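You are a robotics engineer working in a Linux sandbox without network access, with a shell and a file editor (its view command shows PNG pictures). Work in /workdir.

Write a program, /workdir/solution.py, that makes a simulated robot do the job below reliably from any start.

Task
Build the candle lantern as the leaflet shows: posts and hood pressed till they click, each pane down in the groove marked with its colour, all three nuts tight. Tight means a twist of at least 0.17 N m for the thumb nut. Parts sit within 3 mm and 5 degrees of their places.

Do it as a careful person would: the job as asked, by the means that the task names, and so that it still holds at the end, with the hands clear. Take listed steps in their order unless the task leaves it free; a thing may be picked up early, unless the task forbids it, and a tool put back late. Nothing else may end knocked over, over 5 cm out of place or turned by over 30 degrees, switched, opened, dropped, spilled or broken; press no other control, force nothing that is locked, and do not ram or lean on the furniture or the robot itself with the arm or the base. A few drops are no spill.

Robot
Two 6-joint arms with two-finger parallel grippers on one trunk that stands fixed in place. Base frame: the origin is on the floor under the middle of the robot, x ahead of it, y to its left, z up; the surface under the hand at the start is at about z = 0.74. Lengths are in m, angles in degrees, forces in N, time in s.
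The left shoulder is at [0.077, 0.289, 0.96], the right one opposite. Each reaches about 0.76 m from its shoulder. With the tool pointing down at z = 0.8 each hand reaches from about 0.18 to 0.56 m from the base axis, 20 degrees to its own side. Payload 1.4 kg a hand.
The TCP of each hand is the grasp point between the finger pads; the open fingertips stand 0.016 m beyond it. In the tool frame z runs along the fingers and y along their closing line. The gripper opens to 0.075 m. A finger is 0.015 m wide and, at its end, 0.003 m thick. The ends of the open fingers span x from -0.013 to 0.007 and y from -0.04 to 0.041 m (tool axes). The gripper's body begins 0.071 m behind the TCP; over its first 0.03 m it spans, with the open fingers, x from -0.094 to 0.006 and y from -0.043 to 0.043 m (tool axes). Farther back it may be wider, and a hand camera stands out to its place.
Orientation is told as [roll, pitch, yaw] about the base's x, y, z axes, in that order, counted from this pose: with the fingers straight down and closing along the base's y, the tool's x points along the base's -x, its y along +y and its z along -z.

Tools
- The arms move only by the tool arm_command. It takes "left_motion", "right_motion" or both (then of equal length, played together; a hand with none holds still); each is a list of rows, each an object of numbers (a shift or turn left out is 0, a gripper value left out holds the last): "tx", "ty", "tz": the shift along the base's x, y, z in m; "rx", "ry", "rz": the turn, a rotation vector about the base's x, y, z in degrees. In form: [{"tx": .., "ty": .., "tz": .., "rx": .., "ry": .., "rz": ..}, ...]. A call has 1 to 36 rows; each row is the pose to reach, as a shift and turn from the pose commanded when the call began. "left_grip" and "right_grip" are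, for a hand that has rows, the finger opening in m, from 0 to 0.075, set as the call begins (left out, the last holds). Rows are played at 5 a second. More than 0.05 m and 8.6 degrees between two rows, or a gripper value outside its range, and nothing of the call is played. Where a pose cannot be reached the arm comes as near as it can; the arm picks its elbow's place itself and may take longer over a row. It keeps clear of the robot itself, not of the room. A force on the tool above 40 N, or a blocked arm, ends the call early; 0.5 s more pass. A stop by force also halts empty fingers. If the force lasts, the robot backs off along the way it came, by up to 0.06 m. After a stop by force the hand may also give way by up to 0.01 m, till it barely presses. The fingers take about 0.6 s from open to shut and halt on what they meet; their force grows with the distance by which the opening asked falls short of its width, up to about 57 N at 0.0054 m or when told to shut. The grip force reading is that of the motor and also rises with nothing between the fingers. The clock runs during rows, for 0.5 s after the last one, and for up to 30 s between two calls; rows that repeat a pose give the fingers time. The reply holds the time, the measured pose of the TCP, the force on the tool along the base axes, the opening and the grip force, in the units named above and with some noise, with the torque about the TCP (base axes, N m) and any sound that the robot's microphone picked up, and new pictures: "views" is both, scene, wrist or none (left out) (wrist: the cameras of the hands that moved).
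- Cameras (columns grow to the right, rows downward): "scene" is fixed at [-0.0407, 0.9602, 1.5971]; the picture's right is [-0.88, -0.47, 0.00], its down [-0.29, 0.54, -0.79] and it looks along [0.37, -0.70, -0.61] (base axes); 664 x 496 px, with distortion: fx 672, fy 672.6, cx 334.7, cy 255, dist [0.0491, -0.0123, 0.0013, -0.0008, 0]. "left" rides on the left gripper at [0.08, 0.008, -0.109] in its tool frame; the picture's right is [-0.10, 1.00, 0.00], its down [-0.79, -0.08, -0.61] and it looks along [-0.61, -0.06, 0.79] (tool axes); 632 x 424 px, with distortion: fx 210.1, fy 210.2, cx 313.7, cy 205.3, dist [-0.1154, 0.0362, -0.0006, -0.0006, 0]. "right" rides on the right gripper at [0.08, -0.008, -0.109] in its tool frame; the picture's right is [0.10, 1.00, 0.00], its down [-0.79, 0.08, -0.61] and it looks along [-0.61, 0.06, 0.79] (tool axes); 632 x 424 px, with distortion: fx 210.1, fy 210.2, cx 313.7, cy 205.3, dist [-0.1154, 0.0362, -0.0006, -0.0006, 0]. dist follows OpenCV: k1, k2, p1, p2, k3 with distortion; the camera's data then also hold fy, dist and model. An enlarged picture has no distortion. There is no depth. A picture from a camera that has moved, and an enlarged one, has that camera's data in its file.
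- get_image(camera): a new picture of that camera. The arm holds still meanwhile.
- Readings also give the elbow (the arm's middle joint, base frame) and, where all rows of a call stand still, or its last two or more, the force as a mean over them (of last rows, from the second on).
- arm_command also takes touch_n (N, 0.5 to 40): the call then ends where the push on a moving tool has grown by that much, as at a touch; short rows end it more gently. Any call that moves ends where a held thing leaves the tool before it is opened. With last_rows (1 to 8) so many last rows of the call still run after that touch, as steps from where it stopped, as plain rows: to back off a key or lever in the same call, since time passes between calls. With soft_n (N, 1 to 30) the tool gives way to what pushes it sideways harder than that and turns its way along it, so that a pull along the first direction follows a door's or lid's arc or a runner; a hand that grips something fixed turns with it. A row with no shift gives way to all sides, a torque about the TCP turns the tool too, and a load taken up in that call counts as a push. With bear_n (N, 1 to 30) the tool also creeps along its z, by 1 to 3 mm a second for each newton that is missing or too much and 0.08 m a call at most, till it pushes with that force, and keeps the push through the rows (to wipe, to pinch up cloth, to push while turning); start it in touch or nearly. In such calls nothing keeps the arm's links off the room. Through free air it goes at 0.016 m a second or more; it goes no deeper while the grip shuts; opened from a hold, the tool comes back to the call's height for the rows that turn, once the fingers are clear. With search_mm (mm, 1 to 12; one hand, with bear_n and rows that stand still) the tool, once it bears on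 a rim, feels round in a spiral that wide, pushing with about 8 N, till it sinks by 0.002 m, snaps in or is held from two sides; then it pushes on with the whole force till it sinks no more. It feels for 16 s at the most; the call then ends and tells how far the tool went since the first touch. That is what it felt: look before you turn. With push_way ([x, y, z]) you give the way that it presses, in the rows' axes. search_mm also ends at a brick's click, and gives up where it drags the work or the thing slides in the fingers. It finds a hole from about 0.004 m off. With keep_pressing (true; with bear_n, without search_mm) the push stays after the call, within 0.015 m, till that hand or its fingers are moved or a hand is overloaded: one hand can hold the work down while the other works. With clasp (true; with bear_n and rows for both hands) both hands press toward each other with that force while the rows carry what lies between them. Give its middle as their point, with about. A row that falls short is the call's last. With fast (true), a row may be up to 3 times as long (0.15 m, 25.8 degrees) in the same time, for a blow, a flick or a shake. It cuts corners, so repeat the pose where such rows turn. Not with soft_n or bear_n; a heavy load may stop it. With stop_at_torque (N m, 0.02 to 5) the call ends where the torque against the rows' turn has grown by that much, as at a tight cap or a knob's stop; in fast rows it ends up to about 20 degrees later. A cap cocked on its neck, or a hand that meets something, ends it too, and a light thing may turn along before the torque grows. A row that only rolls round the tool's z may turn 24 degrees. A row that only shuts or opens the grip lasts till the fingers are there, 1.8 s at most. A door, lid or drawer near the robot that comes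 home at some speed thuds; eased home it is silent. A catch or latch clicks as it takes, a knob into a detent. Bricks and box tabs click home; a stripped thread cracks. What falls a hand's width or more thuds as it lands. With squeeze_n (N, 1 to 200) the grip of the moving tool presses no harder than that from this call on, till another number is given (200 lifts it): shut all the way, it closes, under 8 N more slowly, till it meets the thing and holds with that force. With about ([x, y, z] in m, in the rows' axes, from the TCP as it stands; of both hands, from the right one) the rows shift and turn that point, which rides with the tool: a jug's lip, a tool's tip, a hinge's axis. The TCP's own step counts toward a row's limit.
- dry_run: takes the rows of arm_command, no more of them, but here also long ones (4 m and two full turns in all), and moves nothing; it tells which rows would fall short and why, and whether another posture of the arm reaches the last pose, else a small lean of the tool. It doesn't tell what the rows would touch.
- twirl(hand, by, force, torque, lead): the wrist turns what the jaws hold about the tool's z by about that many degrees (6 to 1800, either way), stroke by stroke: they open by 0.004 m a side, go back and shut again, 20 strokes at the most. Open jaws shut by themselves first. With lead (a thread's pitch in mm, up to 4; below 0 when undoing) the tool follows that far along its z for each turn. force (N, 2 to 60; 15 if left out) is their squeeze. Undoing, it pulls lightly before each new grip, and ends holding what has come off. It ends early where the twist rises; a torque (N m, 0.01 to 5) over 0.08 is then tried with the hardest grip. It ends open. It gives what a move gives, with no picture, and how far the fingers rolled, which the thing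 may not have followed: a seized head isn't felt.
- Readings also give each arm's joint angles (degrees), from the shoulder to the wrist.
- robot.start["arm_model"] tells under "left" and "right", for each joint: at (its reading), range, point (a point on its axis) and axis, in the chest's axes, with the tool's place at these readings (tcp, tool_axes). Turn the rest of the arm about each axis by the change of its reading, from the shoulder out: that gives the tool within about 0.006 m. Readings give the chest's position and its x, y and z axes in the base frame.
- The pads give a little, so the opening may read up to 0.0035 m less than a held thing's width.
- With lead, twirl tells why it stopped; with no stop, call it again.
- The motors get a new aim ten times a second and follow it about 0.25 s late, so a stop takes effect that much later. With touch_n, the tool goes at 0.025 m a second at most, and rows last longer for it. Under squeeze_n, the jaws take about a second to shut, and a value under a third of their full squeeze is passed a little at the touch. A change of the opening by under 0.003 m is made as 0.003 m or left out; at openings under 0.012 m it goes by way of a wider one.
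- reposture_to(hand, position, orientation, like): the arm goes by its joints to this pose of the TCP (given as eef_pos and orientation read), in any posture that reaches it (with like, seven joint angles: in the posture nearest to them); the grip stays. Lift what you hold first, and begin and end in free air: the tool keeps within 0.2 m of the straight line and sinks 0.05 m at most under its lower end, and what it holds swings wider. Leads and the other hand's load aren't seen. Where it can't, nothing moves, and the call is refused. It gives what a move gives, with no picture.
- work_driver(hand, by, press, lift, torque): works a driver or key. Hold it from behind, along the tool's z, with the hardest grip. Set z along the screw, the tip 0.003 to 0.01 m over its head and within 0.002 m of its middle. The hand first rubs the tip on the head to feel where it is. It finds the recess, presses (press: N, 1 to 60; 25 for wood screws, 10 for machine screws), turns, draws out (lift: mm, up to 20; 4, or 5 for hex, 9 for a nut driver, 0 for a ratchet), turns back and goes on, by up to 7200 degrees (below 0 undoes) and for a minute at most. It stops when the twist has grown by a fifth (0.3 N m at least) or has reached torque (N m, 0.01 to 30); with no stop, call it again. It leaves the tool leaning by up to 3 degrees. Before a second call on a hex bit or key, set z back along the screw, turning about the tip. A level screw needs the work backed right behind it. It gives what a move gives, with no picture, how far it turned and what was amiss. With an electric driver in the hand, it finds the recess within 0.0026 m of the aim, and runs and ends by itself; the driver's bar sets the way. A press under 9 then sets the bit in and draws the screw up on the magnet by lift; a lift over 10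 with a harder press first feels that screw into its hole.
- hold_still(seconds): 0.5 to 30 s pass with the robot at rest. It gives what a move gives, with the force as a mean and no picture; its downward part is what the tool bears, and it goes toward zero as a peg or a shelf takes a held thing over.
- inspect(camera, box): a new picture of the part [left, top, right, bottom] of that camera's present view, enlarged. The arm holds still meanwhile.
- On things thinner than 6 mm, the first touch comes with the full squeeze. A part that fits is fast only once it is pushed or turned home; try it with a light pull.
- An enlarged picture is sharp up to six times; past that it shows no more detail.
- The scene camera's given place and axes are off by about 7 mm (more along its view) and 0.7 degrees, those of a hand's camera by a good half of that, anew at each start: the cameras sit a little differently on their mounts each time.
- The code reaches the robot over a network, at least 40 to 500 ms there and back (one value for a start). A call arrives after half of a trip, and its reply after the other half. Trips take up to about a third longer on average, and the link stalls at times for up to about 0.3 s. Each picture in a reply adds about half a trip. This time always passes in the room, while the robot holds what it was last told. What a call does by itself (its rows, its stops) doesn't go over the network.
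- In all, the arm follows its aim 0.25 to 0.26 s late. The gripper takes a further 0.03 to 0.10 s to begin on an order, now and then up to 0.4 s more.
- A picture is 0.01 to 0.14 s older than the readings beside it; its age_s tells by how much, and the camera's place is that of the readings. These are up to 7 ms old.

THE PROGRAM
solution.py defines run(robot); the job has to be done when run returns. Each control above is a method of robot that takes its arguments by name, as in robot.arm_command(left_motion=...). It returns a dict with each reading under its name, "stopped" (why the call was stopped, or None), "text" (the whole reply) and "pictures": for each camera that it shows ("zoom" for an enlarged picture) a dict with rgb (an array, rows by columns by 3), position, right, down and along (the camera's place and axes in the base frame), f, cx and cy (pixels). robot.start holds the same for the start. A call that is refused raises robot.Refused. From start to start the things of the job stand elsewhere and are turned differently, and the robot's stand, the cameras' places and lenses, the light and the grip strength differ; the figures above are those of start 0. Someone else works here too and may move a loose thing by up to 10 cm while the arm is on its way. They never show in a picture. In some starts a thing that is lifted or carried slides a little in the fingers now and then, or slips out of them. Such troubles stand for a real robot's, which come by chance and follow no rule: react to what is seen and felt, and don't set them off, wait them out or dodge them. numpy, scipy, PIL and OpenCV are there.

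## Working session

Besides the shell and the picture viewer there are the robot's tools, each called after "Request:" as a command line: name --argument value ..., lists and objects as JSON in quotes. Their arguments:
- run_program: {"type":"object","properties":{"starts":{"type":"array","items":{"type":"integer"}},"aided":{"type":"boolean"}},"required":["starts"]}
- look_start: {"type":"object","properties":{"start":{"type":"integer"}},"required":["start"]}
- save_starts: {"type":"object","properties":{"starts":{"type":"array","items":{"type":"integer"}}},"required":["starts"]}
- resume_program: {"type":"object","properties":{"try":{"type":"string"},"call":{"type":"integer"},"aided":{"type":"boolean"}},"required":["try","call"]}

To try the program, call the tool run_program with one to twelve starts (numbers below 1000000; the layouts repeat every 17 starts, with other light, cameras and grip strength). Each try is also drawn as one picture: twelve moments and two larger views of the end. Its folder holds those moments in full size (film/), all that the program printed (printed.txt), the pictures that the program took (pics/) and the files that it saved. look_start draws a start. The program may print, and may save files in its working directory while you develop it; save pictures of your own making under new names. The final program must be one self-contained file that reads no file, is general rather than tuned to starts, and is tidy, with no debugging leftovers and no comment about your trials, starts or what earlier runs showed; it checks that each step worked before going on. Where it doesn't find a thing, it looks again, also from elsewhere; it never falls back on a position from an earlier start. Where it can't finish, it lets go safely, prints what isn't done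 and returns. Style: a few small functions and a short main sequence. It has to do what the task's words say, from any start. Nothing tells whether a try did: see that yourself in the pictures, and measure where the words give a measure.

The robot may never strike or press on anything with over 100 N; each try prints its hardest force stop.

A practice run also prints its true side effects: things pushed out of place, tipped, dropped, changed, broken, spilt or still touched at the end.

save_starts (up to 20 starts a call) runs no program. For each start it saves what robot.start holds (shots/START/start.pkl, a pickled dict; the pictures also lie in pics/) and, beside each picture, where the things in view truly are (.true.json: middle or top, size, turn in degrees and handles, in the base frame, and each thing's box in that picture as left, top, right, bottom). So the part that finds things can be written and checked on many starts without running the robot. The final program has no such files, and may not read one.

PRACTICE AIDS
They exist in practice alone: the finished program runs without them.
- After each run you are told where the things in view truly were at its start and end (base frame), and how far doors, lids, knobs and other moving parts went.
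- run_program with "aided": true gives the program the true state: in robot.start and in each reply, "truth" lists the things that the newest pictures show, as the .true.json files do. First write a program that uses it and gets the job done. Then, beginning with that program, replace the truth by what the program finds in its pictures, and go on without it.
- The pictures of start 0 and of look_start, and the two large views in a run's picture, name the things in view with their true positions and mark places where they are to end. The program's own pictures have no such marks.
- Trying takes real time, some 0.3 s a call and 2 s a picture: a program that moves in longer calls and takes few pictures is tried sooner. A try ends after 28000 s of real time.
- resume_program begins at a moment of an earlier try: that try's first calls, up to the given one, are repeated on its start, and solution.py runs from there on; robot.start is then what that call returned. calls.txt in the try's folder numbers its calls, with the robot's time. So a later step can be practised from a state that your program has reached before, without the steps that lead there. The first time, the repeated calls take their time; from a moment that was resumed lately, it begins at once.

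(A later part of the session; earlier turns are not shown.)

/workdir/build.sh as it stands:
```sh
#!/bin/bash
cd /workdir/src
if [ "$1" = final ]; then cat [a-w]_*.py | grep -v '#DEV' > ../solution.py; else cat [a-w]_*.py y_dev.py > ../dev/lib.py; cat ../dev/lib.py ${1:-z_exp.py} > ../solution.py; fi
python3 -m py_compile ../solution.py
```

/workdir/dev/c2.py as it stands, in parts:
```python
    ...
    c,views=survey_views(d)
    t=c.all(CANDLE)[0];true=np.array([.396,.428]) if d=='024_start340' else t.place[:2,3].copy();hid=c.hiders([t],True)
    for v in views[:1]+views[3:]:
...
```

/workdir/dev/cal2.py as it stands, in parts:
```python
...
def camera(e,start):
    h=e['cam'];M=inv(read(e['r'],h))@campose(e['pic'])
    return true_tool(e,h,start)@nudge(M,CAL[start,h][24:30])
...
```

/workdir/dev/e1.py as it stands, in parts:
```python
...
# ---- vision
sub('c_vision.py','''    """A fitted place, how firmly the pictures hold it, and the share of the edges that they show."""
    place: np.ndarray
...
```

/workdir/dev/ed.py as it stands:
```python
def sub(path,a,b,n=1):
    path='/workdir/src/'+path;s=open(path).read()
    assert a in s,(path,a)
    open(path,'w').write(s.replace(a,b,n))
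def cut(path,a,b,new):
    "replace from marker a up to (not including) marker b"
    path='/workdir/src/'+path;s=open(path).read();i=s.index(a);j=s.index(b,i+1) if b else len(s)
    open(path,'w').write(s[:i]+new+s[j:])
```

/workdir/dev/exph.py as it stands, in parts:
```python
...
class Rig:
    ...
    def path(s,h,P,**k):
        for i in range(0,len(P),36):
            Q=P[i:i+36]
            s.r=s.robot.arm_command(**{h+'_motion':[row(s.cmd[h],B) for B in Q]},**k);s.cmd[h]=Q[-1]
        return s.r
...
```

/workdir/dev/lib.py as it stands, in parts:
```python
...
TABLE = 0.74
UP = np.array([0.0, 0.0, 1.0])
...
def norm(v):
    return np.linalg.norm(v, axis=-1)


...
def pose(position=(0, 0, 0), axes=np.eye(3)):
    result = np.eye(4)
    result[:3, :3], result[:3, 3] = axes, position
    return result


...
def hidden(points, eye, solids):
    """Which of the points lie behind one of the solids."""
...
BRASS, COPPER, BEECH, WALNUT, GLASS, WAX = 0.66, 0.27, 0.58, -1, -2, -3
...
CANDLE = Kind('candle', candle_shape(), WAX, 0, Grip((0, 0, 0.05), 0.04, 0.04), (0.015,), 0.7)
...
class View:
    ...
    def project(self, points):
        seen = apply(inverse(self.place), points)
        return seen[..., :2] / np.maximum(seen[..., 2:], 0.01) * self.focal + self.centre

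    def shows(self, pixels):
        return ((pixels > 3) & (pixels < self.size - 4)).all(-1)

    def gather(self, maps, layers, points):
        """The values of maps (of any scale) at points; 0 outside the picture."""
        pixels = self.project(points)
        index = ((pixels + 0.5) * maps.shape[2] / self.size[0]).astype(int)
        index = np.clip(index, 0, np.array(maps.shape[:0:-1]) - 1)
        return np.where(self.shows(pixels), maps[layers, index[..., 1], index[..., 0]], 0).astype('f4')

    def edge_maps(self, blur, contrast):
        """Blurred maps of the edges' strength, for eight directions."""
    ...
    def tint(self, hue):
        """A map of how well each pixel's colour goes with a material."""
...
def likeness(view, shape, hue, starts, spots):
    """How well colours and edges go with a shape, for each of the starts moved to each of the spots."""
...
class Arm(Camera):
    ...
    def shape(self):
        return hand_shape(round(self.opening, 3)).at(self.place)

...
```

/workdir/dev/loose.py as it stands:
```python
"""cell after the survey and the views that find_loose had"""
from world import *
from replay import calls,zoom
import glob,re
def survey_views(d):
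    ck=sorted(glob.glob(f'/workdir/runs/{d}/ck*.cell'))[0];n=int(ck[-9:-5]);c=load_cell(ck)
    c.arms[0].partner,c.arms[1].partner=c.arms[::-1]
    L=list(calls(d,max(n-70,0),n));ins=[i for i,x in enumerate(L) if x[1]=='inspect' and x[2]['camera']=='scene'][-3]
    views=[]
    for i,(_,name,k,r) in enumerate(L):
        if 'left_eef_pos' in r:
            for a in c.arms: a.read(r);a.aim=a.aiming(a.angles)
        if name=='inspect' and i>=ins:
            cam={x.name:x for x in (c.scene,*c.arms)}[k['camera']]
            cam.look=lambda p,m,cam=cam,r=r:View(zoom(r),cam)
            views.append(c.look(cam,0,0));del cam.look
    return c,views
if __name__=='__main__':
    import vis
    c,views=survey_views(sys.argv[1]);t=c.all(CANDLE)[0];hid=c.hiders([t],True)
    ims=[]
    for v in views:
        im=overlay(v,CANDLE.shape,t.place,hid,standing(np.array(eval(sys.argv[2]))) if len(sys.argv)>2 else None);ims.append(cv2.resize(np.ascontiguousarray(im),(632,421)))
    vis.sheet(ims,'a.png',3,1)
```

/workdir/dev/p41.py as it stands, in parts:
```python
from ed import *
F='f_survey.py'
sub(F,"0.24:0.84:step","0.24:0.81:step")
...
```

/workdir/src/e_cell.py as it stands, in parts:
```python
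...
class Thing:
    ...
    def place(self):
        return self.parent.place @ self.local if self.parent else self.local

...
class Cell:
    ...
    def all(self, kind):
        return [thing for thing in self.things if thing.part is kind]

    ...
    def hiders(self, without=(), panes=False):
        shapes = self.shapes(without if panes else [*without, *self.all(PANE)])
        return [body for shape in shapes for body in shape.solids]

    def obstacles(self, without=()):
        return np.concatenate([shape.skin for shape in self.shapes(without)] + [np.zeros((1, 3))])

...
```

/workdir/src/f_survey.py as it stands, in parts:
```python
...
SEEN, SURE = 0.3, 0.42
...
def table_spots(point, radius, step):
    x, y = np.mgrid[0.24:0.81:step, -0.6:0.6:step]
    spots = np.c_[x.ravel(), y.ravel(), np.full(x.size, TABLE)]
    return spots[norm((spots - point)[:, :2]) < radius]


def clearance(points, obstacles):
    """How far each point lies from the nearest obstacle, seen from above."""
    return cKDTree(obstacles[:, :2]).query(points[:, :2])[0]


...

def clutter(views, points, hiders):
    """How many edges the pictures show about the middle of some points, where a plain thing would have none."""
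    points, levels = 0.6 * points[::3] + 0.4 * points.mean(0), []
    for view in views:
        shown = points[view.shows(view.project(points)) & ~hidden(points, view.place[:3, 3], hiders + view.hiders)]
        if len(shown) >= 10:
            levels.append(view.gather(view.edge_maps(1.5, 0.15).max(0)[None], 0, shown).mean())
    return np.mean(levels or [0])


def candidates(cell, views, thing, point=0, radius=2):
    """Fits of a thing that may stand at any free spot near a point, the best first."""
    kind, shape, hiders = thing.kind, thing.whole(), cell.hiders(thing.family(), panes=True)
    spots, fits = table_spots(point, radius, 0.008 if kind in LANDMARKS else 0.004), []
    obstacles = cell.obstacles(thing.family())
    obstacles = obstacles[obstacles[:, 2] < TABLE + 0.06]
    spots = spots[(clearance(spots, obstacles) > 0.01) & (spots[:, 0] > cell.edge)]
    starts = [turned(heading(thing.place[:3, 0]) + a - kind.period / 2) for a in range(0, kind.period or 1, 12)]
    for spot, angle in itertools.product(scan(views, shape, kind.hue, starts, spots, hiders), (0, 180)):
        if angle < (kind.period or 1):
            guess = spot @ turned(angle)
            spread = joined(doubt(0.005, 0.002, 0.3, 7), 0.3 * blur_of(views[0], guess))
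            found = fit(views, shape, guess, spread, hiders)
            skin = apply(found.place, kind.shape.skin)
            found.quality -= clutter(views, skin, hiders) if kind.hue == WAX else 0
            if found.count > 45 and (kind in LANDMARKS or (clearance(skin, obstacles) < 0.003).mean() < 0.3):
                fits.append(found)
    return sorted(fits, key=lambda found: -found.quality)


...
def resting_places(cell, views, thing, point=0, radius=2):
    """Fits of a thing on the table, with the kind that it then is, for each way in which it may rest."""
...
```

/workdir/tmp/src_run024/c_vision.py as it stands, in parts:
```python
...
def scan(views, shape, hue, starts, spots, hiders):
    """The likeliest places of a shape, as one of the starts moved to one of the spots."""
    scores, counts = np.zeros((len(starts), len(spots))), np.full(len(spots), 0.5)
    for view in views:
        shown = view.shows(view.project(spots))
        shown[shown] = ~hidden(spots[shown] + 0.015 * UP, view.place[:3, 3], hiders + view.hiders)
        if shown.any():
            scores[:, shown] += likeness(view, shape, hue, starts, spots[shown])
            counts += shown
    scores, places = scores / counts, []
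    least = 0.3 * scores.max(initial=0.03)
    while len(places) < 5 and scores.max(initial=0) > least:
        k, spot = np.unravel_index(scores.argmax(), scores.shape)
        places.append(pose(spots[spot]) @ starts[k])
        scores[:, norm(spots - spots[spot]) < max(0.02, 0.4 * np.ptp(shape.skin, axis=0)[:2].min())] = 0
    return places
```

```bash
cd /workdir/dev; cat > c4.py <<'E'
from loose import *
lib.fit=lib._fit;lib.say=lambda *a:None
for d in sys.argv[1:]:
    d=os.path.basename(d)
    try: c,views=survey_views(d)
    except Exception as e: print(d,'skip',repr(e)[:50]);continue
    t=c.all(CANDLE)[0];true=np.array([.396,.428]) if d=='024_start340' else t.place[:2,3].copy();t.handled=False
    c.things.remove(t);c.edge=0;t0=time.process_time()
    fs=candidates(c,views[:7],t)
    show=lambda fs:[('T' if norm(f.place[:2,3]-true)<.015 else 'f')+'%.2f'%f.quality for f in fs]
    out=f'{d} {len(views)} multi {show(fs)}'
    if not fs or fs[0].quality<SURE+.03 or show(fs)[0][0]=='f':
        hs=sorted([f for v in views for f,_ in resting_places(c,[v],t)],key=lambda f:-f.quality);out+=f' hints {show(hs)[:8]}'
    print(out,'%.0fs'%(time.process_time()-t0),flush=True)
E
ls -d ../runs/024_start* | wc -l; (python3 c4.py ../runs/024_start34* > ../tmp/c4a.txt 2>&1 &  python3 c4.py ../runs/024_start35* ../runs/023_start20* > ../tmp/c4b.txt 2>&1; wait); cat ../tmp/c4a.txt ../tmp/c4b.txt
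```

```text
12
024_start340 7 multi ['f0.27', 'f0.17', 'f0.09', 'f0.08'] hints ['f0.36', 'f0.33', 'f0.32', 'f0.29', 'f0.28', 'f0.26', 'f0.25', 'f0.23'] 5s
024_start343 7 multi ['T0.53', 'f0.28', 'f0.25', 'f0.25', 'f0.10'] 3s
024_start344 7 multi ['T0.49', 'f0.05', 'f0.01', 'f-0.03'] 2s
024_start345 7 multi ['T0.51', 'f0.24', 'f0.16', 'f0.15', 'f-0.13'] 3s
024_start347 9 multi ['T0.30', 'f0.20', 'f0.14', 'f0.09'] hints ['T0.57', 'f0.44', 'f0.43', 'f0.36', 'f0.35', 'f0.34', 'f0.32', 'f0.27'] 7s
024_start348 7 multi ['T0.45', 'f0.19', 'f0.19', 'f0.14', 'f0.08'] hints ['T0.71', 'T0.67', 'T0.61', 'f0.42', 'f0.42', 'f0.38', 'f0.34', 'f0.33'] 6s
024_start349 7 multi ['T0.43', 'f0.25', 'f0.24', 'f0.10', 'f0.10'] hints ['T0.69', 'T0.64', 'T0.63', 'f0.44', 'f0.40', 'f0.34', 'f0.33', 'f0.32'] 6s
024_start350 7 multi ['T0.39', 'f0.22', 'f0.01', 'f-0.08'] hints ['T0.65', 'T0.58', 'T0.55', 'f0.46', 'f0.45', 'f0.45', 'f0.44', 'f0.43'] 6s
024_start352 7 multi ['T0.44', 'f0.21', 'f0.21', 'f-0.11'] hints ['T0.69', 'T0.60', 'T0.60', 'f0.29', 'f0.28', 'f0.28', 'f0.28', 'f0.28'] 7s
024_start353 7 multi ['T0.49', 'f0.21', 'f0.15'] 3s
024_start354 7 multi ['T0.45', 'f0.17', 'f0.07'] 3s
024_start355 7 multi ['T0.38', 'f0.13', 'f0.10', 'f-0.01'] hints ['T0.68', 'T0.65', 'T0.63', 'f0.43', 'f0.42', 'f0.42', 'f0.39', 'f0.36'] 7s
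023_start204 7 multi ['T0.61', 'f0.23', 'f0.13', 'f0.09'] 3s
023_start205 9 multi ['T0.36', 'f0.21', 'f0.19', 'f-0.04'] hints ['T0.66', 'T0.61', 'T0.59', 'f0.43', 'f0.43', 'f0.31', 'f0.29', 'f0.29'] 8s
023_start206 7 multi ['T0.59', 'f0.21', 'f0.15', 'f0.09'] 3s
023_start208 9 multi ['T0.56', 'f0.36', 'f0.13'] 3s
023_start209 7 multi ['T0.58', 'f0.20', 'f0.17', 'f0.15', 'f-0.00'] 3s
```

```bash
cd /workdir/dev; python3 loose.py 024_start340 "(.396,.428)"; ls -la a.png ../tmp/a.png 2>/dev/null; cat > c5.py <<'E'
from loose import *
lib.fit=lib._fit;lib.say=lambda *a:None
c,views=survey_views('024_start340');t=c.all(CANDLE)[0];c.things.remove(t);c.edge=0;t.handled=False
p=np.array([.396,.428,TABLE]);hid=c.hiders([t],True)
for v in views:
    fs=candidates(c,[v],t,p,.012)
    sp=table_spots(p,.012,.004)
    print(v.camera.name,v.shows(v.project(p)),hidden(p[None]+.015*UP,v.place[:3,3],hid+v.hiders),[(round(f.quality,2),f.count) for f in fs],likeness(v,CANDLE.shape,WAX,[pose()],sp).max(),v.gather(v.tint(WAX)[None],0,p+CANDLE.shape.skin).mean(),np.median(np.sqrt(v.light)[::4,::4],(0,1)),[v.gather(np.sqrt(v.light).transpose(2,0,1),k,p+CANDLE.shape.skin).mean() for k in range(3)])
E
python3 c5.py
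```

```text
-rw-r--r-- 1 agent agent 2124968 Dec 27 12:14 ../tmp/a.png
scene True [ True] [(np.float64(0.31), 46)] 0.07334375 0.19782273 [0.3268 0.2751 0.2181] [np.float32(0.22884515), np.float32(0.19944316), np.float32(0.15401061)]
scene False [ True] [] 0.0 0.0 [0.4927 0.3892 0.2951] [np.float32(0.0), np.float32(0.0), np.float32(0.0)]
scene False [ True] [] 0.0 0.0 [0.7053 0.6407 0.5689] [np.float32(0.0), np.float32(0.0), np.float32(0.0)]
left True [False] [(np.float64(0.57), 135)] 0.29442158 0.684266 [0.6515 0.5872 0.4561] [np.float32(0.547961), np.float32(0.5163908), np.float32(0.39268142)]
right False [ True] [] 0.0 0.0 [0.6523 0.595  0.4774] [np.float32(0.0), np.float32(0.0), np.float32(0.0)]
left False [False] [] 0.0 0.0 [0.5724 0.5516 0.4466] [np.float32(0.0), np.float32(0.0), np.float32(0.0)]
right False [ True] [] 0.0 0.0 [0.5355 0.46   0.3631] [np.float32(0.0), np.float32(0.0), np.float32(0.0)]
```

View /workdir/tmp/a.png

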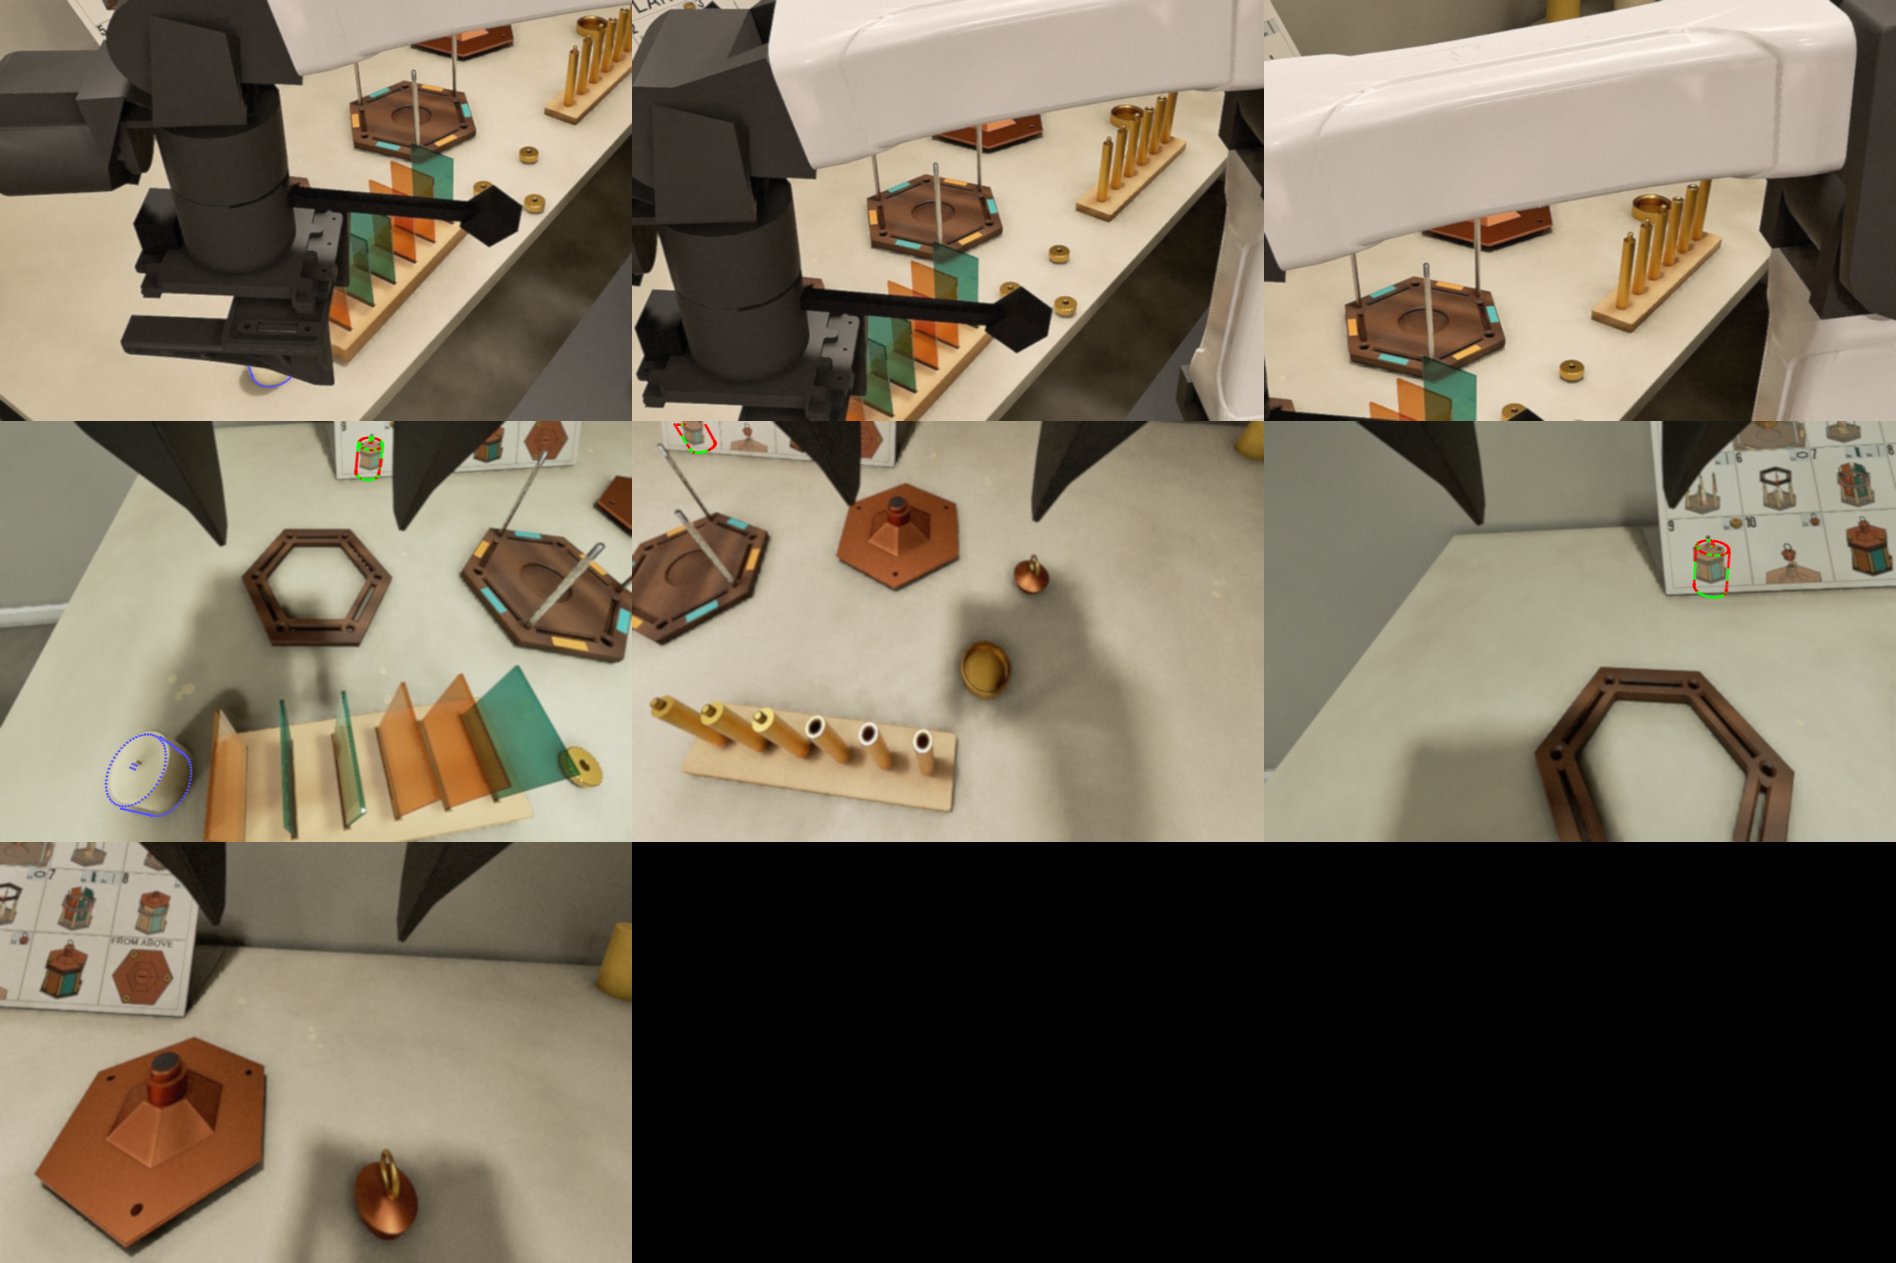

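```bash
cd /workdir/dev; cat > c6.py <<'E'
from loose import *
lib.fit=lib._fit;lib.say=lambda *a:None
def ranks(sc,spots,true):
    sc=sc.copy();top=sc.max()
    for n in range(30):
        k=sc.argmax()
        if sc[k]<=0: break
        if norm(spots[k,:2]-true)<.012: return n,round(float(sc[k]/top),2)
        sc[norm(spots-spots[k])<.02]=0
    return 99,0
for d in sys.argv[1:]:
    d=os.path.basename(d)
    try: c,views=survey_views(d)
    except Exception as e: print(d,'skip',repr(e)[:50]);continue
    t=c.all(CANDLE)[0];true=np.array([.396,.428]) if d=='024_start340' else t.place[:2,3].copy();t.handled=False
    c.things.remove(t);hid=c.hiders([t],True);ob=c.obstacles();ob=ob[ob[:,2]<TABLE+.06]
    spots=table_spots(0,2,.004);spots=spots[clearance(spots,ob)>.01];sk=CANDLE.shape.skin;inner=(.6*sk+.4*sk.mean(0))[::len(sk)//30+1]
    tot=np.zeros((3,len(spots)));cnt=np.full(len(spots),.5);out=[]
    for v in views[:7]:
        shown=v.shows(v.project(spots));shown[shown]=~hidden(spots[shown]+.015*UP,v.place[:3,3],hid+v.hiders)
        s=np.zeros((3,len(spots)))
        if not shown.any(): continue
        L=likeness(v,CANDLE.shape,WAX,[pose()],spots[shown])[0]
        b=v.gather(v.edge_maps(1.5,.15).max(0)[None],0,spots[shown,None]+inner).mean(1)
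        s[:,shown]=L,L*np.clip(1-2.5*b,0,1),L*np.clip(1-4*b,0,1)
        tot+=s;cnt+=shown
        if shown[norm(spots[:,:2]-true).argmin()]: out.append((v.camera.name[0],[ranks(x,spots,true) for x in s]))
    print(d,'multi',[ranks(x/cnt,spots,true) for x in tot],*out,flush=True)
E
(python3 c6.py ../runs/024_start34* ../runs/023_start21* > ../tmp/c4a.txt 2>&1 &  python3 c6.py ../runs/024_start35* ../runs/023_start20* > ../tmp/c4b.txt 2>&1; wait); cat ../tmp/c4a.txt ../tmp/c4b.txt | tr -d "'" | sed 's/, /,/g'
```

```text
024_start340 multi [(4,0.74),(12,0.57),(23,0.48)] (l,[(7,0.78),(11,0.67),(18,0.59)])
024_start343 multi [(0,1.0),(0,1.0),(0,1.0)] (s,[(0,1.0),(0,1.0),(0,1.0)]) (l,[(0,1.0),(0,1.0),(0,1.0)]) (l,[(0,1.0),(0,1.0),(0,1.0)])
024_start344 multi [(0,1.0),(0,1.0),(0,1.0)] (s,[(0,1.0),(0,1.0),(0,1.0)]) (s,[(99,0),(99,0),(99,0)]) (l,[(99,0),(99,0),(99,0)]) (l,[(0,1.0),(0,1.0),(0,1.0)])
024_start345 multi [(0,1.0),(0,1.0),(0,1.0)] (s,[(0,1.0),(0,1.0),(0,1.0)]) (l,[(0,1.0),(0,1.0),(0,1.0)])
024_start347 multi [(0,1.0),(3,0.87),(14,0.71)] (l,[(1,0.91),(4,0.67),(10,0.54)])
024_start348 multi [(0,1.0),(0,1.0),(0,1.0)] (s,[(0,1.0),(0,1.0),(0,1.0)]) (s,[(99,0),(99,0),(99,0)]) (l,[(0,1.0),(0,1.0),(0,1.0)]) (l,[(0,1.0),(0,1.0),(0,1.0)])
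024_start349 multi [(0,1.0),(0,1.0),(0,1.0)] (s,[(0,1.0),(0,1.0),(0,1.0)]) (l,[(0,1.0),(0,1.0),(0,1.0)]) (l,[(0,1.0),(0,1.0),(0,1.0)])
023_start210 multi [(0,1.0),(0,1.0),(0,1.0)] (s,[(0,1.0),(0,1.0),(0,1.0)]) (l,[(0,1.0),(0,1.0),(0,1.0)])
023_start211 multi [(0,1.0),(0,1.0),(0,1.0)] (s,[(0,1.0),(0,1.0),(0,1.0)]) (l,[(1,0.92),(7,0.65),(15,0.5)])
023_start213 multi [(0,1.0),(0,1.0),(0,1.0)] (s,[(0,1.0),(0,1.0),(0,1.0)]) (l,[(0,1.0),(0,1.0),(1,0.97)]) (l,[(0,1.0),(0,1.0),(0,1.0)])
023_start215 multi [(0,1.0),(0,1.0),(0,1.0)] (l,[(0,1.0),(0,1.0),(0,1.0)]) (l,[(0,1.0),(0,1.0),(0,1.0)])
023_start216 multi [(0,1.0),(0,1.0),(0,1.0)] (s,[(0,1.0),(0,1.0),(0,1.0)]) (s,[(1,0.91),(1,0.88),(1,0.86)]) (l,[(0,1.0),(0,1.0),(0,1.0)]) (l,[(0,1.0),(0,1.0),(0,1.0)])
023_start217 multi [(0,1.0),(0,1.0),(0,1.0)] (s,[(0,1.0),(0,1.0),(0,1.0)]) (l,[(0,1.0),(0,1.0),(0,1.0)]) (l,[(0,1.0),(0,1.0),(0,1.0)])
024_start350 multi [(0,1.0),(0,1.0),(0,1.0)] (s,[(0,1.0),(0,1.0),(0,1.0)]) (l,[(0,1.0),(0,1.0),(0,1.0)]) (l,[(0,1.0),(0,1.0),(0,1.0)])
024_start352 multi [(0,1.0),(0,1.0),(0,1.0)] (s,[(0,1.0),(0,1.0),(0,1.0)]) (l,[(0,1.0),(0,1.0),(0,1.0)]) (l,[(0,1.0),(0,1.0),(0,1.0)])
024_start353 multi [(0,1.0),(0,1.0),(0,1.0)] (s,[(0,1.0),(0,1.0),(0,1.0)]) (l,[(0,1.0),(0,1.0),(0,1.0)]) (l,[(0,1.0),(0,1.0),(0,1.0)])
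024_start354 multi [(0,1.0),(0,1.0),(0,1.0)] (s,[(0,1.0),(0,1.0),(0,1.0)]) (l,[(99,0),(99,0),(99,0)]) (l,[(0,1.0),(0,1.0),(0,1.0)])
024_start355 multi [(0,1.0),(0,1.0),(0,1.0)] (s,[(0,1.0),(0,1.0),(0,1.0)]) (l,[(0,1.0),(0,1.0),(1,0.96)]) (l,[(0,1.0),(0,1.0),(0,1.0)])
023_start204 multi [(1,0.98),(15,0.77),(99,0)] (l,[(2,0.89),(10,0.7),(23,0.57)])
023_start205 multi [(0,1.0),(0,1.0),(0,1.0)] (s,[(0,1.0),(0,1.0),(0,1.0)]) (l,[(0,1.0),(0,1.0),(0,1.0)]) (l,[(0,1.0),(0,1.0),(0,1.0)])
023_start206 multi [(0,1.0),(0,1.0),(0,1.0)] (s,[(0,1.0),(0,1.0),(1,1.0)]) (l,[(0,1.0),(0,1.0),(0,1.0)])
023_start208 multi [(0,1.0),(0,1.0),(0,1.0)] (s,[(0,1.0),(0,1.0),(0,1.0)]) (l,[(7,0.73),(99,0),(99,0)]) (l,[(0,1.0),(0,1.0),(0,1.0)])
023_start209 multi [(0,1.0),(0,1.0),(0,1.0)] (s,[(0,1.0),(0,1.0),(0,1.0)]) (s,[(99,0),(99,0),(99,0)]) (l,[(0,1.0),(0,1.0),(0,1.0)])
```

```bash
cd /workdir/dev; python3 - <<'E'
from ed import *
sub('c_vision.py',"while len(places) < 5 and","while len(places) < (14 if hue == WAX else 5) and")
E
cd ..; ./build.sh; cd dev; (python3 c4.py ../runs/024_start34[037] ../runs/023_start21* > ../tmp/c4a.txt 2>&1 &  python3 c4.py ../runs/024_start35[05] ../runs/023_start20[45] ../runs/020_start1* > ../tmp/c4b.txt 2>&1; wait); cat ../tmp/c4a.txt ../tmp/c4b.txt | tr -d "'"
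```

```text
024_start340 7 multi [T0.55, f0.27, f0.25, f0.23, f0.19, f0.17, f0.17, f0.13, f0.12, f0.11, f0.09, f0.08, f0.08] 3s
024_start343 7 multi [T0.53, f0.28, f0.26, f0.25, f0.25, f0.23, f0.23, f0.18, f0.10, f0.07, f-0.01, f-0.02] 4s
024_start347 9 multi [T0.30, f0.20, f0.14, f0.12, f0.09, f0.07, f0.04, f0.04, f-0.01] hints [T0.57, f0.44, f0.43, f0.37, f0.36, f0.35, f0.34, f0.34] 13s
023_start210 7 multi [T0.43, f0.41, f0.16, f0.13, f0.10, f0.07, f0.07, f0.05, f-0.02, f-0.03, f-0.17] hints [T0.65, T0.63, f0.41, f0.40, f0.37, f0.33, f0.33, f0.32] 12s
023_start211 7 multi [T0.53, f0.26, f0.20, f0.18, f0.12, f0.12, f0.10, f0.04] 4s
023_start213 9 multi [T0.52, f0.23, f0.23, f0.21, f0.20, f0.17, f0.16, f0.03, f-0.01, f-0.12, f-0.16, f-0.23] 4s
023_start215 7 multi [T0.49, f0.32, f0.27, f0.23, f0.21, f0.21, f0.20, f0.15, f0.13, f0.12, f0.11, f0.08] 3s
023_start216 7 multi [T0.53, f0.43, f0.23, f0.22, f0.21, f0.21, f0.16, f0.14, f0.13, f0.12, f0.12, f0.10, f0.00, f-0.00] 4s
023_start217 7 multi [T0.49, f0.28, f0.24, f0.23, f0.22, f0.22, f0.17, f0.17, f0.17, f0.16, f0.14] 5s
024_start350 7 multi [T0.39, f0.22, f0.20, f0.15, f0.13, f0.13, f0.13, f0.03, f0.02, f0.01, f0.01, f-0.08] hints [T0.65, T0.58, T0.55, f0.46, f0.46, f0.45, f0.45, f0.44] 12s
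024_start355 7 multi [T0.38, f0.21, f0.17, f0.15, f0.13, f0.10, f0.08, f0.05, f-0.01, f-0.11] hints [T0.68, T0.65, T0.63, f0.52, f0.43, f0.42, f0.42, f0.39] 11s
023_start204 7 multi [T0.61, f0.23, f0.19, f0.19, f0.14, f0.14, f0.14, f0.13, f0.11, f0.11, f0.09, f0.09, f-0.06] 4s
023_start205 9 multi [T0.36, f0.21, f0.19, f0.18, f0.13, f0.11, f0.10, f0.09, f0.07, f0.06, f-0.04, f-0.07, f-0.16] hints [T0.66, T0.61, T0.59, f0.44, f0.43, f0.43, f0.32, f0.32] 15s
020_start12 7 multi [T0.53, f0.24, f0.23, f0.21, f0.17, f0.17, f0.17, f0.14, f0.12, f-0.09] 4s
020_start14 7 multi [T0.46, f0.18, f0.16, f0.12, f0.06, f0.01, f-0.05, f-0.11] 4s
020_start15 9 multi [T0.47, f0.12, f0.11, f0.10, f0.08, f0.05, f0.01, f-0.02, f-0.03, f-0.05] 5s
020_start16 9 multi [T0.65, T0.65, f0.19, f0.18, f0.12, f0.12, f0.12, f0.11, f0.11, f-0.01, f-0.06] 4s
020_start17 9 multi [T0.55, f0.24, f0.23, f0.19, f0.16, f0.14, f0.13, f0.13, f0.11, f0.11, f0.10, f0.10, f0.09, f0.07] 4s
020_start18 9 multi [T0.47, f0.29, f0.29, f0.23, f0.20, f0.20, f0.19, f0.18, f0.18, f0.17, f0.17, f0.14, f0.14] 5s
```

```bash
cd /workdir/dev; sed -i "s/+'%.2f'%f.quality for f in fs\]/+'%.2f\/%d'%(f.quality,f.count)+('' if norm(f.place[:2,3]-true)<.015 else '@%.2f,%.2f'%tuple(f.place[:2,3])) for f in fs if f.quality>.3 or norm(f.place[:2,3]-true)<.015]/; s/if not fs or fs\[0\].quality<SURE+.03 or show(fs)\[0\]\[0\]=='f':/if 1:/" c4.py; (python3 c4.py ../runs/024_start34[07] ../runs/023_start21[056] > ../tmp/c4a.txt 2>&1 &  python3 c4.py ../runs/024_start35[05] ../runs/023_start20[58] ../runs/020_start18 > ../tmp/c4b.txt 2>&1; wait); cat ../tmp/c4a.txt ../tmp/c4b.txt | tr -d "'"
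```

```text
024_start340 7 multi [T0.55/165] hints [T0.57/135, f0.36/137@0.78,0.22, f0.33/138@0.82,0.02, f0.33/138@0.80,0.21, f0.32/136@0.78,0.22, T0.32/46, f0.31/138@0.77,0.22] 9s
024_start347 9 multi [T0.30/224] hints [T0.57/136, f0.44/79@0.52,0.25, f0.43/138@0.72,0.07, f0.37/137@0.71,0.06, f0.36/90@0.65,0.04, f0.35/93@0.53,0.30, f0.34/92@0.65,0.04, f0.34/90@0.52,0.20] 13s
023_start210 7 multi [T0.43/360, f0.41/170@0.48,0.22] hints [T0.65/137, T0.63/136, f0.41/79@0.65,0.15, f0.40/137@0.82,0.28, f0.37/137@0.82,0.28, f0.33/103@0.65,0.03, f0.33/96@0.53,-0.24, f0.32/101@0.59,-0.00] 11s
023_start215 7 multi [T0.49/252, f0.32/124@0.31,0.14] hints [T0.68/136, T0.67/108, f0.38/98@0.27,-0.03, f0.35/114@0.64,-0.05, f0.34/137@0.78,0.20, f0.33/60@0.31,0.15, f0.32/97@0.63,-0.03, f0.32/137@0.77,0.20] 10s
023_start216 7 multi [T0.53/491, f0.43/112@0.42,0.26] hints [T0.72/137, T0.68/137, T0.68/138, T0.67/138, T0.67/138, T0.64/80, f0.33/127@0.78,0.15, f0.32/79@0.41,-0.32] 10s
024_start350 7 multi [T0.39/410] hints [T0.65/137, T0.58/137, T0.55/136, f0.46/130@0.76,0.03, f0.46/138@0.76,0.02, f0.45/137@0.81,0.31, f0.45/132@0.76,0.03, f0.44/129@0.76,0.03] 12s
024_start355 7 multi [T0.38/411] hints [T0.68/137, T0.65/137, T0.63/137, f0.52/106@0.81,0.32, f0.43/83@0.53,0.29, f0.42/114@0.55,-0.04, f0.42/136@0.82,0.32, f0.39/97@0.54,0.37] 12s
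023_start205 9 multi [T0.36/402] hints [T0.66/136, T0.61/137, T0.59/109, f0.44/137@0.76,0.20, f0.43/137@0.77,0.20, f0.43/128@0.79,0.20, f0.32/137@0.81,0.01, f0.32/123@0.67,-0.03] 14s
023_start208 9 multi [T0.57/351, T0.56/350, T0.56/351, f0.36/613@0.82,0.22, f0.31/260@0.37,-0.05] hints [T0.70/137, T0.69/137, T0.69/137, T0.69/137, T0.69/137, T0.54/80, f0.44/82@0.49,0.26, f0.44/138@0.82,0.22] 14s
020_start18 9 multi [T0.47/392] hints [T0.71/137, T0.70/137, T0.65/136, T0.61/119, f0.42/137@0.77,0.20, f0.41/138@0.77,0.20, f0.40/138@0.77,0.20, f0.40/138@0.77,0.20] 15s
```

```bash
cd /workdir/dev; grep -h 'reach_for candle' ../runs/02[034]_start*/log.txt | sed 's/.*q=\([0-9.]*\) .*/\1/' | sort | tr '\n' ' '; echo; python3 - <<'E'
from ed import *
F='f_survey.py'
sub(F,'''def clutter(views, points, hiders):
    """How many edges the pictures show about the middle of some points, where a plain thing would have none."""''','''def by_chance(views, points, hiders):
    """The share of a pale thing's faint edges that may be found by chance: more where its inside isn't plain."""''')
sub(F,"    return np.mean(levels or [0])","    return 0.08 + np.mean(levels or [0])")
sub(F,"clutter(views, skin, hiders)","by_chance(views, skin, hiders)")
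E
cd ..; ./build.sh; cd dev; (timeout 500 python3 mock.py 4 > ../tmp/m1.txt 2>&1 & timeout 500 python3 mockf.py 216 1 > ../tmp/m2.txt 2>&1; wait); tail -5 ../tmp/m1.txt | cut -c1-300; echo; tail -12 ../tmp/m2.txt | cut -c1-300
```

```text
0.02 0.05 0.09 0.27 0.28 0.29 0.30 0.32 0.32 0.34 0.35 0.36 0.37 0.40 0.51 0.53 0.54 0.54 0.56 0.56 0.57 0.58 0.58 0.59 0.59 0.60 0.61 0.61 0.61 0.62 0.63 0.63 0.63 0.64 0.64 0.64 0.65 0.65 0.65 0.66 0.66 0.66 0.66 0.66 0.67 0.67 0.67 0.67 0.67 0.67 0.67 0.67 0.68 0.68 0.69 0.69 0.70 0.70 0.71 0.72 0.72 0.74 0.76 
4 {'rows': 5916, 'calls': 630, 'looks': 236} 91s ASIDE ASIDE cup:4.9/26 ASIDE PASS pane:1.6/42 STROKE28 STROKE28 ASIDE RAKE ASIDE STROKE19 STROKE19 STROKE28 STROKE28 STROKE28 STROKE28 STROKE19 STROKE19 ASIDE

216 1 {'stop': 16} [0, 0] [np.True_, np.True_]
```

```bash
cd /workdir; cat tmp/stop.txt; cat src/z_exp.py; rm -rf tmp/src_run025; cp -r src tmp/src_run025; ./build.sh final; awk 'length>120' solution.py; python3 -m pyflakes solution.py 2>&1 | head; cp solution.py tmp/final_v2.py; ./build.sh; df -h /workdir | tail -1; du -sh runs
```

```text
none
def run(robot):
    robot=Tap(robot);Dev.stop=open('/workdir/tmp/stop.txt').read().split()
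    cell=None;fails=0
    try:
        cell=begin(robot)
        if not cell:
            cell=Cell(robot);persist(survey,cell);cell.ready=False
            for t in cell.things:
                if not t.parent: say(t.kind.name,t.place[:3,3],round(heading(t.place[:3,0]),1))
            checkpoint(cell,'survey')
        if not cell.ready:
            set_up_base(cell);cell.ready=True;checkpoint(cell,'base')
        for kind in SEATS:
            steps=[]
            while open_seats(cell, kind):
                seat=next_seat(cell,kind);thing=part_for(cell, kind, seat);steps.append((thing,seat))
                try: persist(install, cell, thing, seat)
                except Trouble:
                    say('GAVE UP',kind.name);print('GAVE UP',kind.name);withdraw(cell);thing.done=True;fails+=1;steps.pop()
                    thing.kind=thing.part;thing.put(cell.lantern.place@seat,cell.lantern)
                    if fails>1 or any(a.children for a in cell.arms): raise
                checkpoint(cell,kind.name)
            for step in steps[:-1] if kind is NUT else (): say('AGAIN');persist(install,cell,*step)
        withdraw(cell);say('FINISHED',fails,'clicks',cell.clicks)
        cv2.imwrite('end.jpg',(np.sqrt(cell.scene.look(cell.lantern.skin,.03).light)[...,::-1]*255).astype('u1'))
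    except SystemExit: pass
    except Exception:
        say(traceback.format_exc());cell and dump_cell(cell,'crash');print(traceback.format_exc()[-200:])
python3.13: No module named pyflakes
/dev/vda        252G   18G   64G  22% /
16G	runs
```

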